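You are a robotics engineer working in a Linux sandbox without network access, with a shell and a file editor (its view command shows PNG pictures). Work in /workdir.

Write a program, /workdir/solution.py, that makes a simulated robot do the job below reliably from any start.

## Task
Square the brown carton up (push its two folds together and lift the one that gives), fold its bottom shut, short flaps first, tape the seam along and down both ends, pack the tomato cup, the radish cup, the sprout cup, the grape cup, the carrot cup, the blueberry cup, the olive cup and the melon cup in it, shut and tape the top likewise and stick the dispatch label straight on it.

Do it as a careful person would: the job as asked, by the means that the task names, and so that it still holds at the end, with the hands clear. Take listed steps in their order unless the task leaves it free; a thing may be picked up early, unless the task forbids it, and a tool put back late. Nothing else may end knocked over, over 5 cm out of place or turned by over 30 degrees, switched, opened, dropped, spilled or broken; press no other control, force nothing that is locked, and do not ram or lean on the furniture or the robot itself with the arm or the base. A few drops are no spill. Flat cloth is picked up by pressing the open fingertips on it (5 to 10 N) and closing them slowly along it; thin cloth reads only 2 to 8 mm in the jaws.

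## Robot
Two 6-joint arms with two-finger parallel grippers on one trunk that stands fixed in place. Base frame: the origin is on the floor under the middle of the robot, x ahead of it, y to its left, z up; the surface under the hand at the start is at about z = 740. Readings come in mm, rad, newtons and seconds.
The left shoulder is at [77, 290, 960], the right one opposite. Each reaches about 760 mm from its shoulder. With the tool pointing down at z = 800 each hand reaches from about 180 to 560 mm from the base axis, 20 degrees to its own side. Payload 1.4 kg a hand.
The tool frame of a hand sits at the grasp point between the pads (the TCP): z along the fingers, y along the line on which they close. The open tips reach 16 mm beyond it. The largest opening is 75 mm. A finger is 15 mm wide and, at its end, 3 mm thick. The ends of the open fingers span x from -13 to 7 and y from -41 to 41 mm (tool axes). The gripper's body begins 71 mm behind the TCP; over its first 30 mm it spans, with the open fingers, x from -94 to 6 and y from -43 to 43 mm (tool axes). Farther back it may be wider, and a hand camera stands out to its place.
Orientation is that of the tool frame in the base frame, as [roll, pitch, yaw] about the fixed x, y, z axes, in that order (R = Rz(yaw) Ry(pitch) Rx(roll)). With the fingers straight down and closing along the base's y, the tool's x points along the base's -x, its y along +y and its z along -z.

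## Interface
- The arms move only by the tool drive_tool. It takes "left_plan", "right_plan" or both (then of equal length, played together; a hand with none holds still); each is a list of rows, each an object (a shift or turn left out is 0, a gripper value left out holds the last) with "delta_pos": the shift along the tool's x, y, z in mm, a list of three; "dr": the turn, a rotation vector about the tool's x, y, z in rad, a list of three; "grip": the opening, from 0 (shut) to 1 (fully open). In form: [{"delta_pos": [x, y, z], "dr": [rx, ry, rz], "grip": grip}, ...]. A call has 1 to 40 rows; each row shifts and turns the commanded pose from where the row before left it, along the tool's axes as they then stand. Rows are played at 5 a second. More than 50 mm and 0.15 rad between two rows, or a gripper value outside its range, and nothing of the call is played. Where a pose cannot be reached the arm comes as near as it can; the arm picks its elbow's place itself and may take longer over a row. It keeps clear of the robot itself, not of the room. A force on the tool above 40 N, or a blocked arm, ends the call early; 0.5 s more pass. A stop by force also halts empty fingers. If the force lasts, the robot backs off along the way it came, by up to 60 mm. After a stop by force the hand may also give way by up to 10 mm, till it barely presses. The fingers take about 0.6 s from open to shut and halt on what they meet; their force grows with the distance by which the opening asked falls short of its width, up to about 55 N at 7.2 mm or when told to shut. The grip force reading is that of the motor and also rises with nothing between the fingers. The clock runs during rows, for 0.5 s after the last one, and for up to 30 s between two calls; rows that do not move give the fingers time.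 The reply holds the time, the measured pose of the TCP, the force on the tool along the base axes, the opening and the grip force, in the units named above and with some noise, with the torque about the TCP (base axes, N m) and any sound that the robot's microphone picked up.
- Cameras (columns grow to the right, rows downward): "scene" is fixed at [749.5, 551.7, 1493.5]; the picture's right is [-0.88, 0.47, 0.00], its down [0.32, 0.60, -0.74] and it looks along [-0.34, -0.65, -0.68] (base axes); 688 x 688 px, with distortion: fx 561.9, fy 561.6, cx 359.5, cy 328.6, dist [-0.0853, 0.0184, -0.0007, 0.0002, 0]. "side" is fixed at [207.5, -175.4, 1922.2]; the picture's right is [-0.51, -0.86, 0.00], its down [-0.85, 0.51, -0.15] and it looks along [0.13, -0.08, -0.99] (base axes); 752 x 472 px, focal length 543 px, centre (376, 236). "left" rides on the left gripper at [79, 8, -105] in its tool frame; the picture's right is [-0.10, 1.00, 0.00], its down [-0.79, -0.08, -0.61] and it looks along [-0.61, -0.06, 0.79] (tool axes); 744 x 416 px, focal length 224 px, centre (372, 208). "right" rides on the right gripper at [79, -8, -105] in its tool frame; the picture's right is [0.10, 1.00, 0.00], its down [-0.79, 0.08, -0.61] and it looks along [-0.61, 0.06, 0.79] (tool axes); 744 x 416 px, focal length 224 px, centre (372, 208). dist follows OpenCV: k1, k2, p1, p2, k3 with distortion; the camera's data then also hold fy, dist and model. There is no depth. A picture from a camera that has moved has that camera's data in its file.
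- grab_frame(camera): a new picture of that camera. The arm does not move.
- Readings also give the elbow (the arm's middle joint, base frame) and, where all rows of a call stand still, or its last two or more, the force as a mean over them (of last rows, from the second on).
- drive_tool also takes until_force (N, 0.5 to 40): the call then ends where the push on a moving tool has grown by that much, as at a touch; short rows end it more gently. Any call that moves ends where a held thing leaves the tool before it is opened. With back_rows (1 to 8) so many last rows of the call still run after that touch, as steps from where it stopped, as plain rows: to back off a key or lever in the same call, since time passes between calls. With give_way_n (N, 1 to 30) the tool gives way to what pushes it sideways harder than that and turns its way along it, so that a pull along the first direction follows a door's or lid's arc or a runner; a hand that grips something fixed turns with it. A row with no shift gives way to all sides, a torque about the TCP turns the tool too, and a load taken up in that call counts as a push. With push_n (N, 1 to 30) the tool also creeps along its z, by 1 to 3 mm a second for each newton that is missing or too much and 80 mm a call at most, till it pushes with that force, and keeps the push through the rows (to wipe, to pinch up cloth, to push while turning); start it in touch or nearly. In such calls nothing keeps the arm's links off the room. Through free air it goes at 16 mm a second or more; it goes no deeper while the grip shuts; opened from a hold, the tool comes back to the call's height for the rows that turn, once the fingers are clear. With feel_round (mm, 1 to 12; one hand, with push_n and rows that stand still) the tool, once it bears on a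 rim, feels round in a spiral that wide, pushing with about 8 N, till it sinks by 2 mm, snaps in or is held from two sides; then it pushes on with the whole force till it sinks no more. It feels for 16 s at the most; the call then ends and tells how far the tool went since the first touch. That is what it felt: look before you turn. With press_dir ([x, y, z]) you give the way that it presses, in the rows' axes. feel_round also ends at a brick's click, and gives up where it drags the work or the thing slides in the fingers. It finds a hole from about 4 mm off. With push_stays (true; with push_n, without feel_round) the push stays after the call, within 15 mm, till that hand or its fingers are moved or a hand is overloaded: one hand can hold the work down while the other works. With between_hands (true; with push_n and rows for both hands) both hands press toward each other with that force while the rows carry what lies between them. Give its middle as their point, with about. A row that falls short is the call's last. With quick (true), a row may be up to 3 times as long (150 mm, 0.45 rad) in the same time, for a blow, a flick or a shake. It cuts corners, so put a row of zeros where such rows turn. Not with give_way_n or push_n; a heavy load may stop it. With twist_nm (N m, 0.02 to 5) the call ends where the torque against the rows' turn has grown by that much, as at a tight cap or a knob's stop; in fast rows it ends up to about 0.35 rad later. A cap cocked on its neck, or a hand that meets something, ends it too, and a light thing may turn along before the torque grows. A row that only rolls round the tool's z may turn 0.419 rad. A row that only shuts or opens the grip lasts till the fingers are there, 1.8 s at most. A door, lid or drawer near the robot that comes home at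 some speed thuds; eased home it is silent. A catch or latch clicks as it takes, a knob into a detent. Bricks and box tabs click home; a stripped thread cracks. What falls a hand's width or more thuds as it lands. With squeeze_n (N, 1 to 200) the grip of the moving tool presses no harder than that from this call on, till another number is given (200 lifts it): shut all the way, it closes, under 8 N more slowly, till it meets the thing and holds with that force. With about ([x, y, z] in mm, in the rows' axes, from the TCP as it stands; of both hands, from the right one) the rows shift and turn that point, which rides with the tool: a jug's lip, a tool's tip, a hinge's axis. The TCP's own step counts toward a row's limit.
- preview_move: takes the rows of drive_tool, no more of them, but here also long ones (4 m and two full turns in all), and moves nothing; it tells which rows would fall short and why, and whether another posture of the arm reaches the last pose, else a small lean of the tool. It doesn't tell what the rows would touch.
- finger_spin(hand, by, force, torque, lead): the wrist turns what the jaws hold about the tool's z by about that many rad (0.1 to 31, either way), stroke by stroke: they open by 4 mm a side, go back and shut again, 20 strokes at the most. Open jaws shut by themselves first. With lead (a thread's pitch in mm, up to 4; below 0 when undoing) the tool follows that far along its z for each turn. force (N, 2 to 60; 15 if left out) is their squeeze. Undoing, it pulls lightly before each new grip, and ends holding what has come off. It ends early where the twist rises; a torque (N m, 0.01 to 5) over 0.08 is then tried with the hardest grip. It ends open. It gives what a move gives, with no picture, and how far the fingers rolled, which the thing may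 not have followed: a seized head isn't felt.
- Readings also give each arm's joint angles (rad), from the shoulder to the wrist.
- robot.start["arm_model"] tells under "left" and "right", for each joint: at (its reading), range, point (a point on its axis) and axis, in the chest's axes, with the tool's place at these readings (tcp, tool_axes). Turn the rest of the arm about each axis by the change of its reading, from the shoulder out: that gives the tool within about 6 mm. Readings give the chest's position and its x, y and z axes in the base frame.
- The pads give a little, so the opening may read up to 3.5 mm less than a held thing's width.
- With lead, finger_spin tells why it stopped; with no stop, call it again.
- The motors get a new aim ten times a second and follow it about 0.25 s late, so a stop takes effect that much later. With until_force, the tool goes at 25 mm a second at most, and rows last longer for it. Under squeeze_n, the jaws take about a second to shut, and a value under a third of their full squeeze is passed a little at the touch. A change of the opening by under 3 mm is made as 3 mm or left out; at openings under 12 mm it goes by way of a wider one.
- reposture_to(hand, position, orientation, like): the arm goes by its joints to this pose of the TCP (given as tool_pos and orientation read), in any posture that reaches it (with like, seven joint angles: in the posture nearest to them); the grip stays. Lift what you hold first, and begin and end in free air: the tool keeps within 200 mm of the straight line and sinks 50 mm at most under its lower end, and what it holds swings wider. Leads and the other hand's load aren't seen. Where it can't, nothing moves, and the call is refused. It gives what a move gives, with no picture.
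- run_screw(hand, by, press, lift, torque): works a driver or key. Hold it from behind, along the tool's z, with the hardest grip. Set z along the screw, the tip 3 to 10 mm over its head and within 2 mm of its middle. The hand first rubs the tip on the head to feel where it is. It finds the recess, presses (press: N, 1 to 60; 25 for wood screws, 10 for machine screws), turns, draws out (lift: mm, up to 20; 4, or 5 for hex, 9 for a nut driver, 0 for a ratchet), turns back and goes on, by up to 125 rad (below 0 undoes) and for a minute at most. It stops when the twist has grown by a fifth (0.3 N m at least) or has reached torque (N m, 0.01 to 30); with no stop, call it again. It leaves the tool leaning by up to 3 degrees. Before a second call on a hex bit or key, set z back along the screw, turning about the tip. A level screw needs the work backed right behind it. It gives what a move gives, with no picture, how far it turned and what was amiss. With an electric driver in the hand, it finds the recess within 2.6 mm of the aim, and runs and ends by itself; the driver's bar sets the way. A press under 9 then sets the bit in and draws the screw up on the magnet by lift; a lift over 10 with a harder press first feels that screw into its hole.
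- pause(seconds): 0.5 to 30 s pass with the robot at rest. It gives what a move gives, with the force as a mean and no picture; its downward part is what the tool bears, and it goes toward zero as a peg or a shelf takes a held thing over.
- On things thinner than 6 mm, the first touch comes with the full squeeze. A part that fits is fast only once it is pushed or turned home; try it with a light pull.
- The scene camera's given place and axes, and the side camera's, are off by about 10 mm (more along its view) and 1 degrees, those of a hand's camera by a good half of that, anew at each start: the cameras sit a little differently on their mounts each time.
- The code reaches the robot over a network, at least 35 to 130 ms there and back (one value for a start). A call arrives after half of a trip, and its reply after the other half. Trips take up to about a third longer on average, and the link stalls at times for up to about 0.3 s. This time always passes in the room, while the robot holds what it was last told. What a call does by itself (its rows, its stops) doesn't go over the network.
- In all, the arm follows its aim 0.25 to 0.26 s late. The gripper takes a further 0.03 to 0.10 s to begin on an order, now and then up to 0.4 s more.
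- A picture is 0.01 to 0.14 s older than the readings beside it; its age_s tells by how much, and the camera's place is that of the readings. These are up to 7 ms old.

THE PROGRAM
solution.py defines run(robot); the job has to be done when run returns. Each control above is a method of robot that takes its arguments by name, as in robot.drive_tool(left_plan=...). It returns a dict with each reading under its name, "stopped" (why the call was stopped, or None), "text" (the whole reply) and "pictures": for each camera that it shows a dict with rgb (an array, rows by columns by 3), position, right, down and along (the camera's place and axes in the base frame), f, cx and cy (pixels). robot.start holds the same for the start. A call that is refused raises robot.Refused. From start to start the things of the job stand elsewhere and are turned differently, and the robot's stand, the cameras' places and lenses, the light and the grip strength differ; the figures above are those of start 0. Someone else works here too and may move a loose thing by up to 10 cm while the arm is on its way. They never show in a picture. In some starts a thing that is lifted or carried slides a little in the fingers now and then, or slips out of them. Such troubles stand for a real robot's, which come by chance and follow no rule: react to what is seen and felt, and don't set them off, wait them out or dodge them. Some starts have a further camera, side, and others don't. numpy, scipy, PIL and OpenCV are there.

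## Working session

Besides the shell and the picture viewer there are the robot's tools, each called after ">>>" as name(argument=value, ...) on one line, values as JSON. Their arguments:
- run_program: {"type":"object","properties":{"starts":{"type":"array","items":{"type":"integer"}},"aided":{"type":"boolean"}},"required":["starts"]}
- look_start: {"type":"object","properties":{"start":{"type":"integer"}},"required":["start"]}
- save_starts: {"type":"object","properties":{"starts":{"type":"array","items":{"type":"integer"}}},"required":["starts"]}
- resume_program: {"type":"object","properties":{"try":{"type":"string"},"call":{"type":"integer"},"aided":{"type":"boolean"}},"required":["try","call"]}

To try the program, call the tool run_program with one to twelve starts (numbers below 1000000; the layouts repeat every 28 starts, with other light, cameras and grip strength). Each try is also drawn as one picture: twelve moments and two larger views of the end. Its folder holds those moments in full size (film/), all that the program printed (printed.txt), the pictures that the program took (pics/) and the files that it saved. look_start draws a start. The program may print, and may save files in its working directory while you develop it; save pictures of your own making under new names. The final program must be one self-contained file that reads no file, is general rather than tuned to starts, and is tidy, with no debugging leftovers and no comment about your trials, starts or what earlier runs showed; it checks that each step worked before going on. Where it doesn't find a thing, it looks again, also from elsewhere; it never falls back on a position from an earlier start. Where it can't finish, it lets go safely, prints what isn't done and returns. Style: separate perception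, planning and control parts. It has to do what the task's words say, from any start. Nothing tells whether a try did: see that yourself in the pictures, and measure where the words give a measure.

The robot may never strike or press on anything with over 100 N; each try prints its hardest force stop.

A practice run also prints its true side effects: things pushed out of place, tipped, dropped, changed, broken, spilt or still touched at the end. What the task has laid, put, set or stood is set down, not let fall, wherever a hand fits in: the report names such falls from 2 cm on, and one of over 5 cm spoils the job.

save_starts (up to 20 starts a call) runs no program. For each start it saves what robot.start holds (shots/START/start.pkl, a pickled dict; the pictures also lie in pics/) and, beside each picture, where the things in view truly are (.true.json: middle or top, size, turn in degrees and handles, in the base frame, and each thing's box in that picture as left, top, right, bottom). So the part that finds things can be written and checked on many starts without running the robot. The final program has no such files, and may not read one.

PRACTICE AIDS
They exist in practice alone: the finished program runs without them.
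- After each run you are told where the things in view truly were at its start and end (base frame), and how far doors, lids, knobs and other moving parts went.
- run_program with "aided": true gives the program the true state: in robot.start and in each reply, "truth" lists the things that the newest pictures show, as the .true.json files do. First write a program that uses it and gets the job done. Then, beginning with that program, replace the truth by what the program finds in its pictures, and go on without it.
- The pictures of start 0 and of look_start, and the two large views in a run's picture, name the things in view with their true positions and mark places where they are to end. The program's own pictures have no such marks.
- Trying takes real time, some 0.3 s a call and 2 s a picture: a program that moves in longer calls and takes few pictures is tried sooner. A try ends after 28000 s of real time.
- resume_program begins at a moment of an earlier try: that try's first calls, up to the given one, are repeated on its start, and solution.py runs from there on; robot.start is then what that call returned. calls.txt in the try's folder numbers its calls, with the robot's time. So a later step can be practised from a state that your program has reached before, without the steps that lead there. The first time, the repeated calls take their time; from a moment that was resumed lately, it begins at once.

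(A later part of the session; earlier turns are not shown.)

```bash
cd /workdir && cat tr.sh && cat dev/truth.py && cat dev/harness.py && cat tmp/mom.py && cat dev/x9.py dev/x8.py
```

```text
#!/bin/bash
# tr.sh RUN FROM TO [grep -v pattern]: trace lines between two calls
R=$(ls -d /workdir/runs/$1* | head -1)
awk -v a=$2 -v b=$3 '/^ *[0-9]+ +[0-9]+\.[0-9] /{n=$1} n>=a&&n<=b' $R/trace.txt | grep -v "${4:-^ *find_lids\| look \|hand_view\|park\|view_from}" | sed 's/  */ /g;s/\[ /[/g' | cut -c1-${W:-170}


# ------------------------------------------------------------- dev: logging against the truth
DEV = {}
def log(*a): print("     ", *a, file=DEV["spy"].log, flush=True)
_look = Arms.look
def look_with_truth(self, camera):
    v = _look(self, camera)
    if v:
        v.truth, v.call = dict(self.robot.fresh), self.robot.calls
        if not self.robot.dry:
            meta = {k: x for k, x in v.__dict__.items() if k != "rgb"}
            with open("looks.pkl", "ab") as f: pickle.dump(pickle_free(dict(view=meta, world=self.world)), f)
    return v
Arms.look = look_with_truth


def seen(views):
    out = {}
    for v in views: out.update(getattr(v, "truth", {}))
    return out


def true_carton(t, belief):
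    """The carton that fits the truth best; `belief` tells which way up it is."""
    best = None
    for over, rnd in ((0, 0), (1, 0), (0, 1), (1, 1)):
        sides = dict(left="right" if rnd else "left", right="left" if rnd else "right", near="back" if over != rnd else "front", far="front" if over != rnd else "back")
        ends = ("top", "bottom") if over else ("bottom", "top")
        c0 = belief.but()
        for s, n in sides.items():
            for d, e in zip((c0.upper, c0.lower), ends):
                k = t.get("brown carton %s %s flap" % (n, e))
                if k: d[s] = k["now"]
        def model(x): return c0.but(pose(rot(np.radians(x[3:6])) @ c0.T[:3, :3], c0.T[:3, 3] + x[:3]), c0.skew + x[6])
        def res(x):
            c = model(x); out = [x * 0.02]
            for s, n in sides.items():
                k = t.get("brown carton" if n == "front" else "brown carton %s wall" % n)
                if k:
                    out.append(c.wall(s)[0][:3, 3] - k["centre"])
                    if n == "front": out.append([wrap(bearing(c.T[:3, 0]) - k["yaw"] + 180 * rnd) * 2])
                    else:
                        a = 180 - k["now"] if n == "back" else k["now"]; out.append([((180 - a if over else a) - c.skew) * 2])
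                for up, e in zip((True, False), ends):
                    k = t.get("brown carton %s %s flap" % (n, e))
                    if k: out.append(apply(c.flap(s, upper=up), Z * FLAP / 2) - k["centre"])
            return np.concatenate(out)
        r = least_squares(res, np.zeros(7), loss="soft_l1", f_scale=3)
        value = r.cost + norm(r.x[3:6]) / 2
        if best is None or value < best[0]: best = value, model(r.x)
    return best[1]


def show(c):
    R = c.T[:3, :3]
    return "at %s yaw %.0f pitch %.0f roll %.0f skew %.0f up %s low %s" % (c.T[:3, 3].round(), bearing(R[:, 0]), math.degrees(math.atan2(R[2, 1], R[2, 2])), math.degrees(math.asin(R[2, 0])), c.skew, [round(c.upper[s]) for s in SIDES], [round(c.lower[s]) for s in SIDES])


def peek(job, tag="", cams=("scene", "side")):
    """Prints the true carton."""
    if DEV["spy"].dry: return job.world.carton
    c = true_carton(seen([v for v in map(job.arms.look, cams) if v]), DEV.get("peeked") or job.world.carton); print("  ", tag, show(c)); DEV["peeked"] = c
    return c



def watch(name, report):
    f = globals()[name]
    def g(*a, **k):
        r = f(*a, **k); t0 = time.process_time()
        try: log(name, report(r, *a, **k))
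        except Exception as e: log(name, "no report", repr(e))
        return r
    globals()[name] = g


def report_carton(r, views, *beliefs):
    s = "%.2f %s" % (r[1], show(r[0])); t = seen(views)
    if "brown carton" in t or "brown carton back wall" in t: s += "\n            true %s" % show(true_carton(t, r[0]))
    return s


def report_pose(key, where):
    def report(G, views, *a):
        k = seen(views).get(key)
        return "None" if G is None else "%s %.0f" % (G[:3, 3].round(), bearing(G[:3, 0])) + (" err %s %.1f" % ((G[:3, 3] - where(k)).round(1), wrap(bearing(G[:3, 0]) - k["yaw"])) if k else "")
    return report


def watch_all():
    watch("fit_carton", report_carton); watch("find_gun", report_pose("red tape gun", lambda k: k["handles"][0]))
    watch("find_label", report_pose("dispatch label", lambda k: k["centre"])); watch("find_stuck_label", report_pose("dispatch label", lambda k: k["centre"]))
    watch("tape_cover", lambda r, *a: np.round(r, 2).tolist())
    watch("find_lids", lambda r, v, *a, **k: " ".join("%s%s" % (n[:2], (p - Z * 30 - v.truth[n + " cup"]["centre"])[:2].round().astype(int) if n + " cup" in v.truth else p[:2].round().astype(int)) for n, p in r.items()))


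def stub_eyes(w):
    """Perception for dry runs: all is as believed."""
    def survey(self):
        for hand in HANDS: self.arms.park(hand)
        self.world.__dict__.update(thaw(w))
    G = globals()
    G["fit_carton"] = lambda views, *b: (b[0].but(**{s: 90 for s in HANDS if b[0].upper[s] > 81}), 1.0)
    G["find_gun"] = lambda views, guess: guess; G["find_label"] = lambda views, table, guess: guess
    G["find_stuck_label"] = lambda views, spot: spot; G["tape_cover"] = lambda *a: np.ones(2); G["locate_lid"] = lambda v, n, guess, r: guess
    Eyes.note_cups = lambda self, view, *names: names; Eyes.still_there = lambda self, hand, name: self.arms.look(hand) is not None
    if w: Eyes.survey = survey


def started(robot):
    if "job" not in DEV:
        spy, job, last = begin(robot); DEV.update(spy=spy, job=job, done=last)
        stub_eyes(robot.world) if spy.dry else watch_all()
    return DEV["spy"], DEV["job"], DEV["done"]


def with_moment(f):
    def g(self, *a, **k):
        if "job" in DEV: moment(DEV["job"])
        return f(self, *a, **k)
    g.__name__ = f.__name__
    return g
for _n in ("drive", "look", "pause", "anchor"): setattr(Arms, _n, with_moment(getattr(Arms, _n)))


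def steps(robot, until=None):
    spy, job, last = started(robot)
    names = [f.__name__ for _, f in job.steps()]
    for name in names[names.index(last) + 1 if last in names else 0:]:
        log("=====", name)
        try: getattr(job, name)()
        except Trouble as e: print("FAILED in", name, "call", spy.calls, e); log(traceback.format_exc()); DEV["failed"] = True; break
        except Exception: print("FAILED in", name, "call", spy.calls, "".join(traceback.format_exc().splitlines(True)[-7:])); DEV["failed"] = True; break
        DEV["done"] = name; checkpoint(job, name)
        if name == until: break
    return spy, job


def why(kin, T, room, tool_balls, skip=None):
    q = kin.inverse(T)
    if q is None: return "unreachable"
    b = arm_balls(kin, q, tool_balls); g = room.gaps(b)
    if skip is not None: g[:, skip] = 999
    s, k = np.unravel_index(g.argmin(), g.shape); m = np.minimum(q - kin.low, kin.high - q)
    other = "" if room.balls is None else " arm %.0f" % arm_gap(b, room.balls)
    return "j%d %.2f %s/b%d %.0f%s" % (m.argmin(), m.min(), room.names[s], k, g.min(), other)


def gun_true(t, guess):
    def G(p): return pose(rot(p[3:]) @ guess[:3, :3], guess[:3, 3] + p[:3])
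    def res(p):
        g = G(p); u = g[:3, 0]
        return np.r_[g[:3, 3] - t['handles'][0], apply(g, [93.2, 17.5, 0]) - t['centre'], wrap(bearing(u) - t['yaw']) * min(1, norm(u[:2]) * 3 + 0.2),
                     math.degrees(math.acos(g[2, 2])) - t['tilt'], p[3:] * 3]
    return G(least_squares(res, np.zeros(6), x_scale=[1, 1, 1, .01, .01, .01]).x)


def watch_tape(cams=("scene",)):
    _roll = Taping.roll
    def roll(self, *st, **k):
        _roll(self, *st, **k); heard = self.arms.heard
        if DEV["spy"].dry: return
        t = seen([v for v in map(self.arms.look, cams) if v]); G0 = self.arms.read("right") @ inv(self.grip); c = self.world.carton
        s = "   %-28s read %s" % (st[-1], apply(inv(c.T), apply(G0, ROLLER)).round())
        if "red tape gun" in t:
            G = gun_true(t["red tape gun"], G0); s += " true %s b%.0f" % (apply(inv(c.T), apply(G, ROLLER)).round(), math.degrees(math.atan2(-G[2, 0], G[2, 1])))
        k = true_carton(t, c); print(s, "c", (inv(c.T) @ k.T)[:2, 3].round(), round(bearing(k.T[:3, 0])), round(k.upper["near"]), round(k.upper["far"]), heard[7:12])
    Taping.roll = roll


def cups_in(job):
    c = job.world.carton
    return " ".join("%s%s%s" % (n[:2], apply(inv(c.T), k["centre"])[:2].round().astype(int), "t%d" % k["tilt"] if k["tilt"] else "") for n, k in DEV["spy"].truth.items() if n.endswith(" cup") and abs(apply(inv(c.T), k["centre"])[0]) < 130)




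_travel = Arms.travel
def travel_logged(self, hand, goal, grip=None, room=None, pace=1.0):
    try: return _travel(self, hand, goal, grip, room, pace)
    except Trouble as e:
        f = sys._getframe(1)
        s = "?? %s:%d %s %s %s: %s" % (f.f_code.co_name, f.f_lineno, hand, goal[:3, 3].round(), why(self.kin[hand], goal, room or self.room(hand), self.tool_balls(hand, max(self.opening(hand), grip or 0))), e)
        log(s)
        if self.robot.dry: checkpoint(DEV["job"], "trouble")
        raise
Arms.travel = travel_logged


# ------------------------------------------------------------- dev harness
import sys, pickle, os, glob, time, traceback
np.set_printoptions(precision=1, suppress=True, linewidth=220)


class Spy:
    """Dev wrapper round the robot: logs calls, keeps the newest truth."""
    def __init__(self, robot):
        self.r = robot; self.Refused = robot.Refused; self.calls = 0; self.start = dict(robot.start); self.t = robot.start["t"]
        self.truth = {}; self.note(robot.start); self.dry = type(robot).__name__ == 'Fake'; self.arms = None; self.log = open("trace.txt", "w")
    def note(self, r):
        self.fresh = {t["name"]: t for t in r.get("truth", []) or []}
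        self.truth.update(self.fresh); self.t = r.get("t", self.t)
    def grab_frame(self, camera):
        r = self.r.grab_frame(camera=camera); self.calls += 1; self.note(r)
        c = self.fresh.get("brown carton")
        print("%3d %5.1f look %s" % (self.calls, self.t, camera), " ".join("%s=%d" % ("".join(w[0] for w in n.split()[2:]), t["now"]) for n, t in self.fresh.items() if "now" in t), (c["centre"], c["yaw"], c["tilt"]) if c else "", file=self.log, flush=True)
        return r
    def pause(self, **k):
        self.calls += 1; r = self.r.pause(**k); self.note(r); return r
    def reposture_to(self, **k):
        r = self.r.reposture_to(**k); self.calls += 1; self.t = r["t"]; print("%3d %5.1f anchor %s" % (self.calls, self.t, k["hand"]), file=self.log); return r
    def drive_tool(self, **k):
        r = self.r.drive_tool(**k); self.calls += 1; self.t = r["t"]
        f = sys._getframe(1)
        while f.f_code.co_name in ("drive", "g", "play", "follow", "move", "both", "grip", "settle", "travel", "travel_logged") and f.f_back: f = f.f_back
        s = "%3d %5.1f %-16s" % (self.calls, r["t"], "%s:%d" % (f.f_code.co_name[:14], f.f_lineno))
        keep = self.arms.state; self.arms.state = r
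        for h in HANDS:
            if h + "_plan" in k:
                T = self.arms.read(h); A = self.arms.aim[h]
                s += " %s%s e%s a%.0f F%s o%.1f" % (h[0].upper(), np.round(T[:3, 3]).astype(int), np.round(T[:3, 3] - A[:3, 3]).astype(int), math.degrees(gap(T, A)[1]), np.round(r[h + "_ft_force"]).astype(int), r[h + "_opening"])
        self.arms.state = keep
        extra = [l for l in r["text"].split("\n") if l.strip() and not l.startswith(("t:", "left_", "right_", "stops so", "stopped in", "chest", "left joints", "right joints", "truth", "hardest"))]
        s += " " + (r["stopped"] or "")[:80] + " | ".join(extra)[:130]
        print(s, file=self.log, flush=True)
        if r["stopped"] and "until" not in " ".join(k): print(s[:27], r["stopped"][:60])
        return r


def signature(state):
    return tuple(np.round(list(state["left_tool_pos"]) + list(state["right_tool_pos"]), 0)), state["t"]


def checkpoint(job, name):
    """Saves all that is needed to go on from the newest call."""
    spy = job.arms.robot
    open("ck_%d_%s.pkl" % (spy.calls, name), "wb").write(snapshot(job, name))
    print("[%s %d]" % (name, spy.calls), end=" ")


def moment(job):
    spy = job.arms.robot
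    if spy.dry and spy.calls % 50 == 0: snapshot(job, None)
    if not spy.dry and spy.calls != getattr(spy, "noted", -1):
        spy.noted = spy.calls
        with open("moments.pkl", "ab") as f: pickle.dump((spy.t, signature(job.arms.state)[0], snapshot(job, DEV.get("done"))), f)


def snapshot(job, name):
    arms = job.arms; spy = arms.robot; cal = arms.calibration
    keep = cal.views, cal.sightings; cal.views, cal.sightings = [], []
    state = arms.state; arms.robot = None; arms.state = {k: v for k, v in state.items() if k != "pictures"}
    blob = pickle.dumps(dict(job=pickle_free({k: v for k, v in job.__dict__.items() if k in ("world", "arms") or type(v).__name__ not in globals() or type(v).__name__ in ("Carton", "Touch")}), calls=spy.calls, t=spy.t, sig=signature(state), name=name, cams=list(spy.start["pictures"]), truth=spy.truth))
    arms.robot, arms.state = spy, state; cal.views, cal.sightings = keep
    return blob


def records(path):
    with open(path, "rb") as f:
        while True:
            try: yield pickle.load(f)
            except EOFError: return


def pickle_free(o):
    """Objects of this file's classes as plain data."""
    if type(o).__name__ in globals() and hasattr(o, "__dict__") and not isinstance(o, type):
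        return {"__cls": type(o).__name__, "d": pickle_free(o.__dict__)}
    if isinstance(o, dict): return {k: pickle_free(v) for k, v in o.items()}
    if isinstance(o, (list, tuple)): return type(o)(pickle_free(v) for v in o)
    return o


def thaw(o):
    if isinstance(o, dict) and "__cls" in o:
        x = object.__new__(globals()[o["__cls"]]); x.__dict__.update(thaw(o["d"])); return x
    if isinstance(o, dict): return {k: thaw(v) for k, v in o.items()}
    if isinstance(o, (list, tuple)): return type(o)(thaw(v) for v in o)
    return o


def ck_robot():
    class R: start = pickle.load(open("/workdir/shots/0/start.pkl", "rb"))
    return R


def revive(ck, spy):
    saved = thaw(ck["job"]); job = Job(ck_robot()); arms = job.arms
    job.world.__dict__.update(saved.pop("world").__dict__); arms.__dict__.update({k: v for k, v in saved.pop("arms").__dict__.items() if k != "world"}); job.__dict__.update(saved)
    arms.load = {h: l if isinstance(l, Load) else NO_LOAD for h, l in arms.load.items()}
    arms.nominal = arms.calibration.nominal; arms.robot = spy; spy.calls = ck["calls"]; spy.truth = {**ck["truth"], **spy.truth}
    spy.start["pictures"] = dict.fromkeys(ck["cams"])
    return job


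def begin(robot):
    """A new job, or the one saved at the moment that is resumed. Also gives the name of the last step done."""
    spy = Spy(robot); last = None
    if spy.dry and robot.ck: job, last = revive(robot.ck, spy), robot.ck["name"]
    elif robot.start["t"] < 0.01: job = Job(spy)
    else:
        cks = [pickle.load(open(f, "rb")) for f in sorted(glob.glob("/workdir/runs/*/ck_*.pkl"))[::-1]]
        def off(t, sig): return abs(t - robot.start["t"]) + norm(np.subtract(sig, signature(robot.start)[0]))
        ck = min(cks, key=lambda c: off(c["t"], c["sig"][0])); best = off(ck["t"], ck["sig"][0])
        for f in sorted(glob.glob("/workdir/runs/*/moments.pkl"))[::-1]:
            if best < 2.5: break
            for t, sig, blob in records(f):
                if off(t, sig) < best + 1e-6: best, ck = off(t, sig), pickle.loads(blob)
        print("resumed at", ck["calls"], "off %.1f" % best)
        job, last = revive(ck, spy), ck["name"]
    spy.arms = job.arms
    return spy, job, last


def true_cups(spy):
    return {n[:-4]: vec(*t["centre"]) - Z * 30 for n, t in spy.truth.items() if n.endswith(" cup")}
import sys,pickle,re,glob; sys.path.insert(0,'/workdir/tmp')
from lib import *
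np.set_printoptions(precision=2,suppress=True,linewidth=200)
src=open('/workdir/dev/harness.py').read()
exec(src[src.index('def records'):src.index('def begin')])
class _S:
    truth={}; start={}
def at(run,call):
    f=glob.glob('/workdir/runs/%s*/moments.pkl'%run)[0]
    for t,sig,blob in records(f):
        ck=pickle.loads(blob)
        if ck['calls']>=call: return revive(ck,_S()),ck


def run(robot):
    spy, job, last = started(robot)
    site = shifted(job.site, X * 20) @ pose(turn(Z, 2))
    job.steer(site, 18, 5); peek(job, "end")
    job.tape(False)
    DEV["done"] = "seal_top"; checkpoint(job, "seal_top")
    steps(robot)


def run(robot):
    steps(robot)
```

```bash
cd /workdir && W=170 ./tr.sh 115_start290 225 310 | cut -c1-170
```

```text
225 456.3 lift_gun:2523 R[364 -495 769] e[2 0 1] a0 F[-3 4 2] o21.8 
226 458.3 lift_gun:2529 R[365 -495 859] e[2 -1 0] a1 F[2 -2 -7] o21.8 
227 463.2 start_strip:2814 R[426 -360 1020] e[2 -1 -1] a0 F[6 -3 -5] o21.8 
228 464.6 roll:2807 R[424 -333 1013] e[2 0 0] a1 F[2 -2 -2] o21.8 
229 466.0 roll:2807 R[423 -326 1013] e[5 -17 4] a8 F[0 -6 0] o21.8 
230 468.4 roll:2807 R[423 -314 1053] e[4 -16 0] a8 F[2 -7 -10] o21.8 heard: rip
231 470.3 roll:2807 R[425 -326 1077] e[5 -16 0] a8 F[2 -3 -5] o21.8 heard: rip
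232 471.6 roll:2807 R[426 -329 1085] e[1 0 -1] a0 F[-2 0 -4] o21.8 
233 473.4 roll:2807 R[424 -320 1106] e[1 1 0] a0 F[-2 0 -8] o21.8 
234 475.6 roll:2807 R[422 -300 1098] e[2 0 5] a1 F[3 -1 1] o21.8 
235 477.8 roll:2807 R[421 -299 1093] e[8 2 36] a9 F[-1 -1 4] o21.8 heard: rip
236 480.5 roll:2807 R[422 -248 1110] e[10 3 41] a10 F[-1 -2 1] o21.8 heard: rip
237 485.1 roll:2807 R[419 -154 1127] e[7 3 35] a9 F[-2 -4 5] o21.8 heard: rip, rip
238 489.9 lay_strip:2831 L[439 132 982] e[0 -2 1] a0 F[2 -2 -1] o33.8 
240 501.1 roll:2807 R[417 -45 1125] e[3 -2 20] a4 F[-3 -4 1] o21.8 heard: rip, rip
241 504.5 roll:2807 R[415 33 1119] e[2 -3 15] a2 F[-2 -6 2] o21.8 heard: rip, rip, rip
242 506.9 roll:2807 R[413 84 1113] e[0 -5 13] a2 F[-3 -7 1] o21.8 heard: rip
243 508.7 roll:2807 R[414 118 1110] e[1 -5 12] a3 F[-1 -2 1] o21.8 heard: rip
244 510.1 roll:2807 R[412 111 1125] e[1 1 -1] a1 F[1 2 -5] o21.8 
245 512.5 roll:2807 R[413 50 1188] e[1 0 1] a1 F[2 6 -2] o21.8 
246 514.4 roll:2807 R[413 -2 1225] e[1 0 2] a1 F[-1 -1 -6] o21.8 heard: snap
247 523.2 leave_gun:2548 R[363 -484 863] e[0 -3 1] a1 F[-1 1 -5] o21.8 
248 524.0 leave_gun:2548 R[362 -493 859] e[-1 -2 0] a1 F[-5 4 -4] o21.8 
249 525.8 leave_gun:2549 R[363 -492 771] e[0 -2 2] a1 F[-1 0 -2] o21.8 
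250 526.5 let_go:2087 R[363 -492 770] e[0 -1 1] a1 F[0 0 2] o21.8 
251 528.6 let_go:2088 R[363 -492 770] e[0 -2 1] a1 F[0 -1 -1] o51.7 
252 530.1 leave_gun:2552 R[362 -491 878] e[0 -1 -1] a0 F[-2 1 -2] o51.7 
 fit_carton 0.98 at [410. -78. 874.] yaw -88 pitch 0 roll 0 skew 92 up [91, 93, 88, 89] low [0, 0, 0, 0]
 true at [407. -80. 874.] yaw -89 pitch 0 roll 0 skew 92 up [92, 94, 90, 90] low [0, 0, 0, 0]
 tape_cover [1.0, 1.0]
261 549.5 carry_by_tips:2648 L[279 31 907] e[0 0 0] a1 F[0 0 3] o0.0 
262 552.9 carry_by_tips:2648 R[528 -179 916] e[1 0 2] a0 F[-12 0 -2] o0.0 
263 553.8 carry_by_tips:2649 L[301 32 905] e[-1 0 -2] a1 F[-4 2 0] o0.0 R[506 -180 914] e[1 0 -1] a0 F[9 0 0] o0.0 
264 555.0 carry_by_tips:2651 L[307 33 905] e[-3 0 -2] a1 F[-1 0 2] o0.0 R[501 -181 914] e[5 -2 -1] a1 F[9 0 3] o0.0 
265 563.6 carry_by_tips:2652 L[510 10 908] e[0 -1 1] a1 F[-5 4 0] o0.0 R[298 -165 915] e[0 -1 0] a0 F[3 1 1] o0.0 
266 565.8 carry_by_tips:2652 L[532 -30 908] e[1 -1 2] a1 F[-7 5 -1] o0.0 R[278 -126 915] e[0 -1 0] a0 F[4 0 0] o0.0 
267 567.2 carry_by_tips:2653 L[544 -3 907] e[0 -2 0] a0 F[2 -3 0] o0.0 R[267 -153 915] e[2 0 0] a0 F[4 2 0] o0.0 
 fit_carton 0.93 at [415. -83. 874.] yaw -26 pitch 0 roll 0 skew 92 up [93, 91, 88, 88] low [0, 0, 0, 0]
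 true at [413. -84. 874.] yaw -26 pitch 0 roll -0 skew 92 up [94, 91, 90, 90] low [0, 0, 0, 0]
274 584.7 carry_by_tips:2648 L[288 54 907] e[-2 -1 -1] a1 F[1 0 0] o0.0 
275 591.5 carry_by_tips:2648 R[534 -222 912] e[2 0 3] a1 F[-3 1 1] o0.0 
276 592.5 carry_by_tips:2649 L[308 46 906] e[-2 0 -2] a0 F[-4 3 0] o0.0 R[513 -213 910] e[1 0 1] a0 F[9 -2 0] o0.0 
277 593.6 carry_by_tips:2651 L[316 42 908] e[-2 0 -1] a1 F[-5 3 -2] o0.0 R[508 -210 909] e[4 -1 0] a1 F[6 -3 1] o0.0 
278 600.2 carry_by_tips:2652 L[462 61 909] e[1 -1 1] a1 F[-5 1 0] o0.0 R[352 -229 909] e[1 -2 0] a0 F[4 -2 1] o0.0 
279 601.6 carry_by_tips:2653 L[460 91 909] e[1 -2 0] a0 F[5 -3 -1] o0.0 R[354 -258 910] e[2 0 1] a0 F[-4 2 -1] o0.0 
 fit_carton 0.98 at [438. -82. 874.] yaw -91 pitch 0 roll 0 skew 92 up [93, 91, 87, 87] low [0, 0, 0, 0]
 true at [437. -84. 874.] yaw -92 pitch -0 roll -0 skew 92 up [93, 91, 90, 87] low [0, 1, 0, 0]
286 613.3 carry_by_tips:2648 L[437 91 904] e[-1 -2 -1] a1 F[-7 -1 1] o0.0 
287 617.3 carry_by_tips:2648 R[434 -257 905] e[2 -1 1] a1 F[-4 2 1] o0.0 
288 618.2 carry_by_tips:2649 L[437 69 905] e[-2 -2 1] a0 F[5 1 0] o0.0 R[433 -236 903] e[1 -2 -1] a0 F[5 -4 -2] o0.0 
289 619.6 carry_by_tips:2651 L[437 61 904] e[0 2 -3] a1 F[0 6 -2] o0.0 R[434 -226 904] e[4 -6 -4] a2 F[4 -9 -2] o0.0 
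290 621.4 carry_by_tips:2652 L[402 61 903] e[-1 2 -3] a1 F[6 6 -2] o0.0 R[413 -227 902] e[3 -6 -6] a3 F[6 -8 -2] o0.0 
291 622.8 carry_by_tips:2653 L[400 90 902] e[-1 -2 -2] a0 F[1 -1 -3] o0.0 R[415 -256 905] e[1 0 1] a0 F[-5 4 1] o0.0 
 fit_carton 0.98 at [438. -81. 874.] yaw -91 pitch 0 roll 0 skew 91 up [93, 91, 86, 87] low [0, 0, 0, 0]
 true at [437. -83. 874.] yaw -91 pitch 0 roll -0 skew 92 up [93, 91, 90, 90] low [0, 1, 0, 0]
298 634.4 carry_by_tips:2648 L[437 92 904] e[-1 -2 0] a1 F[1 0 2] o0.0 
299 638.0 carry_by_tips:2648 R[434 -256 905] e[2 -1 1] a1 F[-4 4 0] o0.0 
300 639.0 carry_by_tips:2649 L[435 70 904] e[-2 -2 -1] a0 F[-3 0 -1] o0.0 R[432 -234 904] e[1 0 0] a0 F[6 -5 -2] o0.0 
301 640.4 carry_by_tips:2651 L[436 63 903] e[0 2 -4] a1 F[-5 5 -1] o0.0 R[434 -225 904] e[4 -6 -4] a2 F[4 -9 -1] o0.0 
302 642.2 carry_by_tips:2652 L[402 61 903] e[0 2 -4] a1 F[5 5 -2] o0.0 R[413 -227 902] e[4 -6 -6] a2 F[5 -6 0] o0.0 
303 643.7 carry_by_tips:2653 L[401 91 903] e[0 -2 -1] a0 F[-4 -1 -1] o0.0 R[416 -256 905] e[2 1 1] a0 F[5 -3 -1] o0.0 
 fit_carton 0.98 at [438. -80. 874.] yaw -91 pitch 0 roll 0 skew 92 up [93, 91, 85, 86] low [0, 0, 0, 0]
 true at [437. -82. 874.] yaw -91 pitch -0 roll -0 skew 92 up [93, 91, 90, 86] low [0, 1, 0, 0]
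 Traceback (most recent call last):
 File "solution.py", line 3375, in steps
 try: getattr(job, name)()
 ~~~~~~~~~~~~~~~~~~^^
 File "solution.py", line 3048, in seal_bottom
 self.seal(self.site)
 ~~~~~~~~~^^^^^^^^^^^
 File "solution.py", line 3041, in seal
 self.shove(self.folding.steer, site, 18, 5)
 ~~~~~~~~~~^^^^^^^^^^^^^^^^^^^^^^^^^^^^^^^^^
 File "solution.py", line 3033, in shove
 self.insist(lambda: move(goal), there, "the carton does not move over the table")
 ~~~~~~~~~~~^^^^^^^^^^^^^^^^^^^^^^^^^^^^^^^^^^^^^^^^^^^^^^^^^^^^^^^^^^^^^^^^^^^^^^
 File "solution.py", line 2928, in insist
 raise Trouble(failure)
<run_path>.Trouble: the carton does not move over the table
```

```bash
cd /workdir && for s in 288 292 293 294 295 296 297; do echo == $s; grep -n -A0 "carry_by_tips:2652\|true at\|??" runs/115_start$s*/trace.txt | awk '/carry_by_tips:2652/{k=1;print;next} /\?\?/{print;next} k&&/true at/{print;k=0}' | sed 's/  */ /g;s/\[ /[/g;s/carry_by_tips:2652//;s/^[0-9]*: *//;s/ o0.0//g;s/pitch.*//' | cut -c1-150; done
```

```text
== 288
284 588.0  L[510 13 909] e[0 2 1] a1 F[-2 1 0] R[300 -164 915] e[0 0 0] a0 F[4 0 1] 
285 590.1  L[530 -28 910] e[0 1 1] a1 F[-7 3 -1] R[278 -124 914] e[-1 0 -1] a1 F[4 1 2] 
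true at [416. -82. 874.] yaw -26 
297 621.3  L[460 62 910] e[0 2 0] a0 F[-5 1 0] R[347 -224 912] e[1 1 0] a0 F[5 -2 0] 
true at [402. -83. 874.] yaw -91 
355 767.6  L[433 63 918] e[16 6 10] a4 F[0 8 7] R[436 -224 908] e[1 -4 -6] a2 F[-4 -6 1] 
356 769.2  L[447 63 891] e[7 6 0] a2 F[-3 9 3] R[459 -224 891] e[1 -5 -5] a3 F[-5 -7 1] 
true at [444. -79. 828.] yaw -88 
823 1638.2  L[531 15 828] e[0 3 -3] a1 F[-7 5 1] R[315 -174 834] e[-2 -4 -2] a1 F[5 1 -1] 
824 1640.4  L[554 -26 831] e[2 2 0] a1 F[-7 5 -1] R[292 -134 833] e[-4 -5 -2] a1 F[1 -3 3] 
true at [421. -80. 790.] yaw -22 
836 1669.0  L[477 68 827] e[-1 7 -4] a2 F[-7 4 1] R[372 -231 829] e[-3 -4 -2] a1 F[4 -2 -1] 
true at [450. -82. 790.] yaw -80 
848 1689.7  L[419 62 822] e[-1 6 -7] a1 F[6 3 -3] R[433 -227 825] e[0 -9 -8] a3 F[6 -7 -3] 
true at [450. -81. 790.] yaw -81 
860 1710.9  L[420 62 822] e[-1 6 -8] a2 F[4 5 -2] R[433 -227 826] e[2 -9 -7] a3 F[6 -8 -3] 
true at [450. -81. 790.] yaw -81 
== 292
331 691.6  L[512 11 911] e[3 2 2] a1 F[-7 4 -1] R[301 -177 914] e[2 -3 3] a1 F[3 1 0] 
332 693.8  L[535 -28 912] e[3 2 2] a1 F[-9 5 -1] R[281 -138 913] e[2 -4 3] a0 F[5 -1 1] 
true at [408. -79. 874.] yaw -24 
344 727.6  L[465 65 912] e[2 1 2] a1 F[-6 2 -1] R[344 -230 909] e[2 -3 2] a0 F[4 -4 -1] 
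true at [418. -83. 874.] yaw -89 
402 882.6  L[427 61 908] e[5 3 2] a2 F[-4 5 2] R[437 -226 912] e[-1 -7 1] a1 F[-3 -2 1] 
403 884.2  L[449 61 890] e[5 3 2] a1 F[-3 6 5] R[462 -226 893] e[1 -8 0] a1 F[-5 -3 2] 
true at [438. -81. 829.] yaw -88 
?? hand_view:2170 left [397. 100. 1024.] j3 0.30 robot/b44 83 arm 357: no clear way for the left arm
?? hand_view:2170 left [398. 82. 1034.] j3 0.37 robot/b44 83 arm 340: no clear way for the left arm
856 1759.7  L[525 26 831] e[4 4 1] a1 F[-10 7 0] R[331 -196 833] e[-2 -7 2] a1 F[4 -1 0] 
857 1762.5  L[558 -26 833] e[5 3 4] a1 F[-9 7 0] R[291 -144 833] e[-5 -8 3] a1 F[0 -1 0] 
true at [419. -80. 790.] yaw -20 
869 1795.4  L[479 66 830] e[1 6 1] a2 F[-6 3 1] R[371 -229 832] e[-5 -4 2] a1 F[6 -2 -1] 
true at [453. -94. 790.] yaw -70 
881 1823.6  L[423 61 825] e[2 3 -1] a2 F[-2 2 0] R[436 -230 827] e[1 -13 -5] a2 F[2 -5 -1] 
true at [448. -81. 790.] yaw -76 
893 1846.8  L[422 60 827] e[2 4 -2] a2 F[-6 4 2] R[436 -230 828] e[-1 -13 -4] a2 F[6 -8 -2] 
true at [448. -82. 790.] yaw -77 
== 293
330 647.7  L[495 22 910] e[1 1 1] a1 F[-7 4 -1] R[309 -183 916] e[0 -3 2] a1 F[5 -1 1] 
331 650.4  L[532 -28 910] e[0 1 1] a1 F[1 0 1] R[275 -128 917] e[-1 -2 2] a1 F[4 -1 2] 
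true at [415. -84. 874.] yaw -24 
343 681.5  L[462 64 911] e[-1 0 0] a0 F[-3 1 -2] R[345 -230 913] e[1 -3 3] a0 F[3 -3 0] 
true at [413. -84. 874.] yaw -88 
401 819.9  L[416 61 916] e[12 4 11] a4 F[0 7 6] R[423 -226 907] e[2 -6 -4] a2 F[-3 -7 1] 
402 821.7  L[433 60 886] e[2 3 0] a2 F[-5 9 5] R[451 -226 888] e[3 -8 -3] a2 F[-5 -5 2] 
true at [441. -80. 829.] yaw -87 
?? carry_by_tips:2648 right [569. -201. 829.] j3 0.14 carton/b2 -10 arm 212: something is in the right arm's way
?? carry_by_tips:2648 right [569. -199. 829.] j3 0.13 carton/b2 -10 arm 214: something is in the right arm's way
?? carry_by_tips:2648 right [570. -201. 828.] j3 0.15 carton/b2 -10 arm 210: something is in the right arm's way
== 294
297 628.3  L[509 13 910] e[1 2 1] a1 F[-6 4 -1] R[299 -173 913] e[-2 -2 0] a0 F[4 -1 1] 
298 630.5  L[531 -29 910] e[2 0 1] a1 F[-7 6 -1] R[278 -132 913] e[-3 -1 0] a0 F[4 0 0] 
true at [415. -84. 874.] yaw -25 
310 665.6  L[461 63 912] e[1 1 2] a0 F[-4 3 -1] R[349 -232 910] e[-3 -4 -1] a1 F[4 -3 1] 
true at [428. -84. 874.] yaw -87 
369 813.6  L[393 60 926] e[5 3 4] a2 F[-3 4 3] R[403 -225 925] e[-1 -4 -1] a1 F[-4 -2 2] 
370 816.1  L[433 60 894] e[3 3 1] a1 F[-4 6 3] R[446 -224 899] e[-1 -5 1] a1 F[-1 -4 0] 
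true at [436. -80. 829.] yaw -87 
804 1651.0  L[525 18 824] e[0 2 -3] a1 F[-5 4 1] R[318 -181 833] e[-3 -6 1] a1 F[6 -1 -1] 
805 1653.5  L[554 -27 826] e[1 2 -1] a1 F[-9 6 2] R[294 -137 834] e[-4 -6 2] a1 F[4 -1 -1] 
true at [420. -82. 790.] yaw -20 
817 1683.2  L[477 65 822] e[-1 5 -5] a2 F[-6 4 0] R[373 -233 827] e[-2 -5 1] a1 F[4 -1 -2] 
true at [447. -88. 790.] yaw -75 
829 1708.2  L[420 59 821] e[0 2 -6] a1 F[-5 2 2] R[433 -228 825] e[-1 -8 -2] a2 F[-3 0 0] 
true at [445. -83. 790.] yaw -77 
841 1731.0  L[421 59 821] e[0 2 -5] a1 F[3 2 0] R[433 -228 825] e[-1 -7 -1] a1 F[2 -3 -2] 
true at [444. -83. 790.] yaw -78 
== 295
295 611.7  L[513 13 912] e[4 2 3] a1 F[-7 4 0] R[300 -168 912] e[2 -2 -3] a0 F[4 0 0] 
296 613.9  L[533 -27 913] e[3 3 4] a1 F[-6 5 0] R[279 -129 912] e[1 -3 -3] a0 F[2 0 1] 
true at [411. -79. 874.] yaw -24 
308 648.2  L[466 65 911] e[3 2 1] a0 F[-6 1 -1] R[354 -228 908] e[3 -1 -3] a0 F[5 -2 0] 
true at [424. -82. 874.] yaw -90 
367 791.7  L[399 61 922] e[10 4 12] a3 F[-2 4 6] R[410 -226 910] e[4 -5 -7] a2 F[-3 -4 0] 
368 794.1  L[435 62 883] e[7 4 2] a2 F[-4 6 2] R[450 -225 880] e[4 -6 -7] a2 F[-5 -3 1] 
true at [449. -80. 829.] yaw -88 
758 1560.0  L[534 20 833] e[3 8 3] a1 F[-10 7 0] R[323 -176 831] e[4 -5 -4] a1 F[4 0 -2] 
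759 1562.2  L[558 -21 835] e[5 8 5] a1 F[-8 6 0] R[298 -135 831] e[2 -6 -3] a1 F[5 0 1] 
true at [429. -76. 790.] yaw -21 
771 1593.7  L[479 72 832] e[1 11 2] a2 F[-5 4 0] R[389 -232 830] e[13 -7 -2] a2 F[6 -5 3] 
true at [425. -79. 790.] yaw -78 
783 1617.7  L[420 64 829] e[-1 6 1] a2 F[-5 4 2] R[439 -225 823] e[6 -4 -5] a1 F[5 -6 -2] 
true at [426. -83. 790.] yaw -79 
795 1640.8  L[421 63 829] e[0 6 1] a2 F[-6 2 2] R[438 -226 823] e[6 -5 -6] a1 F[4 -5 -3] 
true at [426. -83. 790.] yaw -79 
== 296
312 645.1  L[483 29 911] e[0 0 3] a1 F[-6 2 -1] R[316 -191 913] e[0 -1 0] a0 F[6 -1 0] 
313 648.3  L[529 -30 909] e[1 0 2] a1 F[-7 5 0] R[278 -132 914] e[-1 0 1] a0 F[3 -1 0] 
true at [413. -82. 874.] yaw -25 
325 683.1  L[460 61 912] e[0 0 2] a0 F[-5 2 -1] R[350 -227 912] e[0 -1 0] a1 F[3 -2 2] 
true at [420. -82. 874.] yaw -90 
430 953.7  L[392 60 913] e[8 2 11] a3 F[-1 10 9] R[397 -225 900] e[-2 -3 -7] a2 F[-4 -6 2] 
431 955.7  L[423 63 879] e[6 5 0] a2 F[-3 7 2] R[432 -223 878] e[-1 -3 -6] a2 F[-4 -5 2] 
true at [442. -77. 828.] yaw -88 
870 1821.5  L[519 26 828] e[0 4 0] a0 F[-7 6 1] R[340 -190 830] e[2 -2 -1] a1 F[7 -1 0] 
871 1824.7  L[554 -26 830] e[2 3 2] a1 F[-9 6 1] R[295 -132 831] e[-2 -3 0] a1 F[4 0 0] 
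true at [432. -79. 790.] yaw -23 
883 1853.6  L[477 68 825] e[-1 7 -1] a1 F[-6 3 2] R[374 -228 827] e[2 -3 -1] a1 F[5 -3 0] 
true at [420. -82. 790.] yaw -83 
== 297
282 521.7  L[404 63 903] e[-1 4 -3] a2 F[-5 4 1] R[411 -224 904] e[3 -4 -5] a2 F[6 -6 -1] 
true at [399. -82. 874.] yaw -83 
364 708.4  L[495 24 909] e[1 2 1] a1 F[-7 3 -1] R[310 -180 912] e[1 1 -2] a0 F[4 -1 1] 
365 711.1  L[532 -29 909] e[2 1 2] a1 F[-5 4 0] R[276 -124 913] e[0 2 -2] a0 F[3 1 2] 
true at [410. -76. 874.] yaw -26 
377 746.1  L[461 63 908] e[0 1 -1] a0 F[-5 3 -2] R[351 -226 909] e[1 1 -1] a0 F[5 -2 0] 
true at [426. -81. 874.] yaw -90 
389 767.0  L[406 64 901] e[3 5 -5] a2 F[4 2 -2] R[412 -223 901] e[5 -3 -7] a2 F[6 -7 -2] 
true at [426. -80. 874.] yaw -90 
401 789.2  L[404 63 901] e[1 4 -5] a2 F[4 6 0] R[410 -223 903] e[4 -3 -5] a2 F[-4 -1 0] 
true at [426. -80. 874.] yaw -90 
460 940.0  L[415 62 910] e[12 5 15] a5 F[1 10 11] R[422 -222 893] e[2 -2 -8] a3 F[-2 -11 2] 
461 941.7  L[436 64 873] e[5 7 -1] a2 F[-3 10 3] R[449 -221 871] e[1 -2 -8] a2 F[-4 -8 2] 
true at [441. -78. 829.] yaw -89 
842 1670.7  L[531 15 828] e[0 1 1] a1 F[-7 4 2] R[320 -168 830] e[2 0 -2] a1 F[5 -1 0] 
843 1672.8  L[553 -27 829] e[1 2 2] a1 F[-9 6 2] R[296 -129 830] e[0 -1 -2] a1 F[5 0 0] 
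true at [422. -76. 790.] yaw -24 
855 1700.3  L[477 66 826] e[0 4 -1] a2 F[-5 4 0] R[376 -229 822] e[4 -1 -5] a1 F[3 -2 -1] 
true at [421. -82. 790.] yaw -84 
```

```bash
cd /workdir && cat src/56_tape_moves.py src/76_taping.py src/35_things.py
```

```text
# ======================================================== planning: the tape's way

def tape_touch(carton, grip, face, s, slope, off=0.0):
    """The gun's roller on the carton: `s` mm down the right wall, `s` degrees round its edge, or at x = s on the top.
    The gun's handle leads, and rises from the level by `slope` degrees."""
    top, end = HALF_HEIGHT + BOARD / 2, HALF_LENGTH + BOARD
    spot, normal = {"right": (vec(end, 0, top - s), X), "right edge": (vec(end, 0, top), X * cosd(s) + Z * sind(s)),
                    "top": (vec(s, 0, top), Z)}[face]
    u, v = X * cosd(slope) - Z * sind(slope), X * sind(slope) + Z * cosd(slope)
    G = carton.T @ tool_at(spot + normal * (ROLLER_RADIUS + off), np.column_stack([u, v, cross(u, v)]), ROLLER)
    return Touch(G @ grip, apply(G, ROLLER), -carton.T[:3, :3] @ normal, None)


# ======================================================= control: taping

class Taping:
    """Lays a strip up the right wall and along the seam, while the left hand holds the carton."""

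    def __init__(self, arms, eyes):
        self.arms, self.eyes, self.world = arms, eyes, arms.world
        self.grip, self.bias = TAPING_GRIP, np.zeros(3)

    def aim(self, face, s, slope, force=0.0, off=0.0):
        touch = tape_touch(self.world.carton, self.grip, face, s, slope, off)
        return shifted(touch.pressing(self.arms.kin["right"], force), self.bias)

    def miss(self, face, s, slope, force=0.0, off=0.0):
        """What the roller lacks of a station."""
        roller = apply(self.arms.read("right") @ inv(self.grip), ROLLER)
        return tape_touch(self.world.carton, self.grip, face, s, slope, off).place - roller

    def roll(self, *stations, step=5.0):
        """Takes the roller through the stations, and steers it back to the seam."""
        self.arms.move("right", *[self.aim(*station) for station in stations], step=step, swing=0.06)
        across = self.world.carton.T[:3, 1]
        self.bias += across * np.clip(0.6 * self.miss(*stations[-1]) @ across, -6, 6)

    def start_strip(self):
        self.bias = np.zeros(3)
        depth, slope = (70, 115) if self.world.carton.T[2, 3] > TABLE + 100 else (65, 107)
        self.arms.travel("right", self.aim("right", depth - 8, slope, 0, 30), pace=0.6)
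        self.roll(("right", depth, slope, 0, 12), ("right", depth, slope, 0, 4), step=8)
        self.roll(("right", depth, slope, 6), step=8)
        self.roll(("right", 35, 111, 6))
        self.roll(("right", 3, 115, 6))
        self.roll(("right", -2, 115), step=6)
        self.roll(("right edge", 30, 115, 0, 6), ("top", 135, 115, 0, 8))
        self.roll(("top", 115, 115, 0, 6), ("top", 115, 115, 1))
        self.roll(("top", 113, 115, 8))
        self.roll(("top", 90, 105, 8))
        self.roll(("top", 60, 85, 9))

    def lay_strip(self, whole):
        """Up the right wall and onto the top, or along the whole of it. The left hand gives way as the gun comes."""
        arms, stations = self.arms, ((0, 70), (-50, 62), (-85, 57), (-112, 55)) if whole else ((45, 80),)
        self.start_strip()
        lifted = shifted(arms.read("left"), Z * 15)
        arms.move("left", lifted, shifted(lifted, Z * 35 - self.world.carton.T[:3, 0] * 150), step=12)
        arms.park("left")
        for station in stations:
            self.roll(("top", *station, 9), step=6)
        self.cut(*stations[-1])

    def cut(self, x, slope):
        """Lifts the gun till the tape parts."""
        for off in (8, 55, 95, 120):
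            self.roll(("top", x, slope + (92 - slope) * min(1, off / 95), 0, off), step=10)
            if "snap" in self.arms.heard and off > 50:
                break


# ====================================================== models: the things

CUP_RADIUS, CUP_HEIGHT, CUP_TAPER = 27.0, 60.0, 6.0
CUP_BALLS = np.array([[0, 0, height, CUP_RADIUS + 1] for height in (26, 38)])
HALF_LENGTH, HALF_WIDTH, HALF_HEIGHT, BOARD, FLAP = 125.0, 85.0, 48.0, 4.0, 86.0
SIDES = ("left", "right", "near", "far")
LABEL_HALF, FEEDER_HEIGHT = vec(38, 57), 75.0
LEAFLET_HALF, LEAFLET_LEAN = vec(2, 210, 163), 36.0
HUB, ROLLER, ROLLER_RADIUS = vec(129.5, 27.5, 24), vec(231, -32, 0), 14.5
GUN_HEIGHT, GUN_WEIGHT, GUN_CENTRE = 29.0, 4.0, vec(95, 15, 0)
GUN_BALLS = np.array([[-45, 0, 0, 22], [-15, 0, 0, 22], [128, 26, 0, 52], [100, 50, 0, 30], [154, 50, 0, 30],
                      [128, 55, 0, 30], [150, 2, 0, 30], [95, 2, 0, 30], [185, -10, 0, 28], [212, -18, 14, 16],
                      [212, -18, -14, 16], [231, -32, 14, 14], [231, -32, -14, 14]]
                     + [[x, y, -20, 9] for x, y in ((72, -38), (112, -38), (152, -38), (192, -38), (228, 18))], float)


class Load:
    """What a hand holds: the least opening that it leaves, the grip and the balls that cover it in its own frame, its
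    weight and where that acts. All is kept in the tool's frame."""

    def __init__(self, name, width=0.0, grip=np.eye(4), balls=np.zeros((0, 4)), weight=0.0, centre=(0, 0, 0)):
        self.name, self.width, self.weight, self.frame = name, width, weight, inv(grip)
        self.balls, self.centre = placed(self.frame, balls), apply(self.frame, centre)


NO_LOAD, FLAP_LOAD = Load(None), Load("carton", 1.2)


def gun_load(grip):
    return Load("tape gun", 15, grip, GUN_BALLS, GUN_WEIGHT, GUN_CENTRE)


def cup_load(name, grip):
    return Load(name, 40, grip, CUP_BALLS, 0.5, Z * CUP_HEIGHT / 2)


class Carton:
    """The carton as a ring of four walls. Its frame has x along the length, toward the robot's right, and z
    through the opening that is being worked on. Flap angles run from 0 (straight on) to 90 (shut)."""

    def __init__(self, T, skew=90.0, upper=None, lower=None):
        self.T, self.skew = T, skew
        self.upper = dict(upper or dict.fromkeys(SIDES, 0.0))
        self.lower = dict(lower or dict.fromkeys(SIDES, 0.0))

    def but(self, T=None, skew=None, **upper):
        return Carton(self.T if T is None else T, self.skew if skew is None else skew, {**self.upper, **upper},
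                      self.lower)

    def wall(self, side):
        """A wall's frame (x along it, y outward, z as the carton's) at its middle, and its half length."""
        slant = vec(cosd(self.skew), sind(self.skew), 0)
        across = vec(slant[1], -slant[0], 0)
        out, middle, half = {"left": (-across, -X * HALF_LENGTH, HALF_WIDTH), "right": (across, X * HALF_LENGTH, HALF_WIDTH),
                             "near": (-Y, -slant * HALF_WIDTH, HALF_LENGTH), "far": (Y, slant * HALF_WIDTH, HALF_LENGTH)}[side]
        return self.T @ pose(axes_zy(Z, out), middle + out * BOARD / 2), half

    def flap(self, side, angle=None, upper=True):
        """A flap's frame on the middle of its crease: x along the crease, y out of its face, z toward its edge."""
        W, half = self.wall(side)
        if angle is None:
            angle = (self.upper if upper else self.lower)[side]
        height = HALF_HEIGHT - (BOARD if half == HALF_WIDTH else 0)
        return W @ pose(None if upper else turn(Y, 180)) @ pose(turn(X, angle), Z * height)

    def flap_shape(self, side, angle=None, upper=True):
        return box(self.flap(side, angle, upper) @ pose(None, Z * FLAP / 2), [self.wall(side)[1] - 2, BOARD / 2, FLAP / 2])

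    def groups(self):
        walls = [box(W, [half + 2, BOARD / 2, HALF_HEIGHT]) for W, half in map(self.wall, SIDES)]
        out = {"carton": walls + [self.flap_shape(side, upper=False) for side in SIDES]}
        return {**out, **{side + " flap": [self.flap_shape(side)] for side in SIDES}}

    def shapes(self):
        return [shape for group in self.groups().values() for shape in group]

    def set_down(self):
        lowest = min(T[2, 3] - np.abs(T[2, :3]) @ half for T, half, _ in self.shapes())
        return self.but(shifted(self.T, Z * (TABLE - lowest)))

    def reframed(self, axis, skew, swap, upper, lower):
        return Carton(self.T @ pose(turn(axis, 180)), skew, *({s: flaps[swap.get(s, s)] for s in SIDES} for flaps in (upper, lower)))

    def turned_over(self):
        """The same carton in a frame whose z goes through the other opening."""
        return self.reframed(X, 180 - self.skew, {"near": "far", "far": "near"}, self.lower, self.upper)

    def turned_round(self):
        """The same carton in a frame whose x goes toward the other end."""
        return self.reframed(Z, self.skew, {"near": "far", "far": "near", **OTHER}, self.upper, self.lower)


def lying_carton(corner, along, skew):
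    """The carton on its long wall, given the left end of that wall on the table and the way along it."""
    middle = corner + along * (HALF_LENGTH + HALF_WIDTH * cosd(skew)) + Z * (BOARD + HALF_WIDTH * sind(skew))
    return Carton(pose(axes_zx(cross(along, Z), along), middle), skew)


def corners(shapes):
    return np.vstack([apply(T, half * np.array(list(itertools.product((-1, 1), repeat=3)))) for T, half, _ in shapes])


def cup_shape(foot):
    return drum(pose(None, foot + Z * CUP_HEIGHT / 2), CUP_RADIUS + 1, CUP_HEIGHT / 2)


def lying_cup(middle, way):
    """The frame of a cup on its side: at its foot, with z toward the lid, which faces the given way, and x downward."""
    axis = heading(way) * cosd(CUP_TAPER) + Z * sind(CUP_TAPER)
    return pose(axes_zx(axis, -Z), flat(middle) + Z * (TABLE + CUP_RADIUS - 3) - axis * CUP_HEIGHT / 2)


def lying_cup_shape(C):
    return drum(C @ pose(None, Z * CUP_HEIGHT / 2), CUP_RADIUS + 1, CUP_HEIGHT / 2)


def gun_shapes(G):
    return [box(G, [60, 12, 20]), drum(G @ pose(None, [128, 26, 2]), 55, 30), drum(G @ pose(None, ROLLER), 15, 28),
            box(G @ pose(turn(Z, -55), [197, 0, 0]), [55, 16, 28]), box(G @ pose(None, [150, -10, -27]), [85, 35, 2])]


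def red_parts(G):
    """The gun's handle, and its hub as a twelve-sided plate."""
    hub = [box(G @ pose(turn(Z, way), HUB), [34.7, 9.3, 0.5]) for way in range(0, 180, 30)]
    return [box(G @ pose(None, [5, 0, -1.5]), [64.5, 10.4, 15.3])] + hub


def feeder_shapes(L):
    """L is the label's frame: y along its length, away from the end that stands out."""
    return [box(L @ pose(None, [0, 26, -FEEDER_HEIGHT / 2]), [60, 59, FEEDER_HEIGHT / 2]), box(L, [*LABEL_HALF, 1])]


class World:
    def __init__(self):
        self.cups, self.carton, self.gun, self.label, self.leaflet = {}, None, None, None, []
        self.table, self.packed, self.fallen = None, [], {}

    def taken(self, name):
        if name == "tape gun":
            self.gun = None
        for things in (self.cups, self.fallen):
            things.pop(name, None)

    def left(self, name, T):
        """Notes a thing as left on the table, at or below a pose of its frame."""
        if name == "tape gun":
            self.gun = pose(turn(Z, bearing(T[:3, 0])), flat(T[:3, 3]) + Z * (TABLE + GUN_HEIGHT))
        elif name in LID_COLOURS:
            self.cups[name] = flat(apply(T, Z * CUP_HEIGHT / 2)) + Z * TABLE
            if T[2, 2] < 0.5:
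                self.fallen[name] = lying_cup(self.cups[name], bearing(T[:3, 2]))

    def dropped(self, name, T):
        """A cup that has been dropped counts as fallen over till it is seen to stand."""
        self.left(name, T)
        if name in self.cups:
            self.fallen[name] = lying_cup(self.cups[name], 0)

    def overhang(self, points):
        """How far the points stand out beyond the table; below 0 if they are all on it."""
        T, half, _ = self.table
        return float((np.abs(apply(inv(T), points))[..., :2] - half[:2]).max())

    def groups(self):
        out = dict(FIXED_SHAPES)
        out.update({name: [cup_shape(foot)] for name, foot in self.cups.items()})
        out.update({name: [lying_cup_shape(C)] for name, C in self.fallen.items()})
        if self.carton is not None:
            out.update(self.carton.groups())
        if self.gun is not None:
            out["gun"] = gun_shapes(self.gun)
        if self.label is not None:
            out["feeder"] = feeder_shapes(self.label)
        if self.leaflet:
            out["leaflet"] = self.leaflet
        return out


def filling(shapes):
    """Points, as balls of no size, that fill the parts of the shapes that are as low as a cup."""
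    grid = plane_grid((100, -800), (900, 700), 14.0, 0).reshape(-1, 3)
    balls = np.vstack([np.column_stack([grid + Z * (TABLE + height), np.zeros(len(grid))]) for height in (5, 30, 55)])
    return balls[Room({"shapes": shapes}).gaps(balls).min(0) < 8]
```

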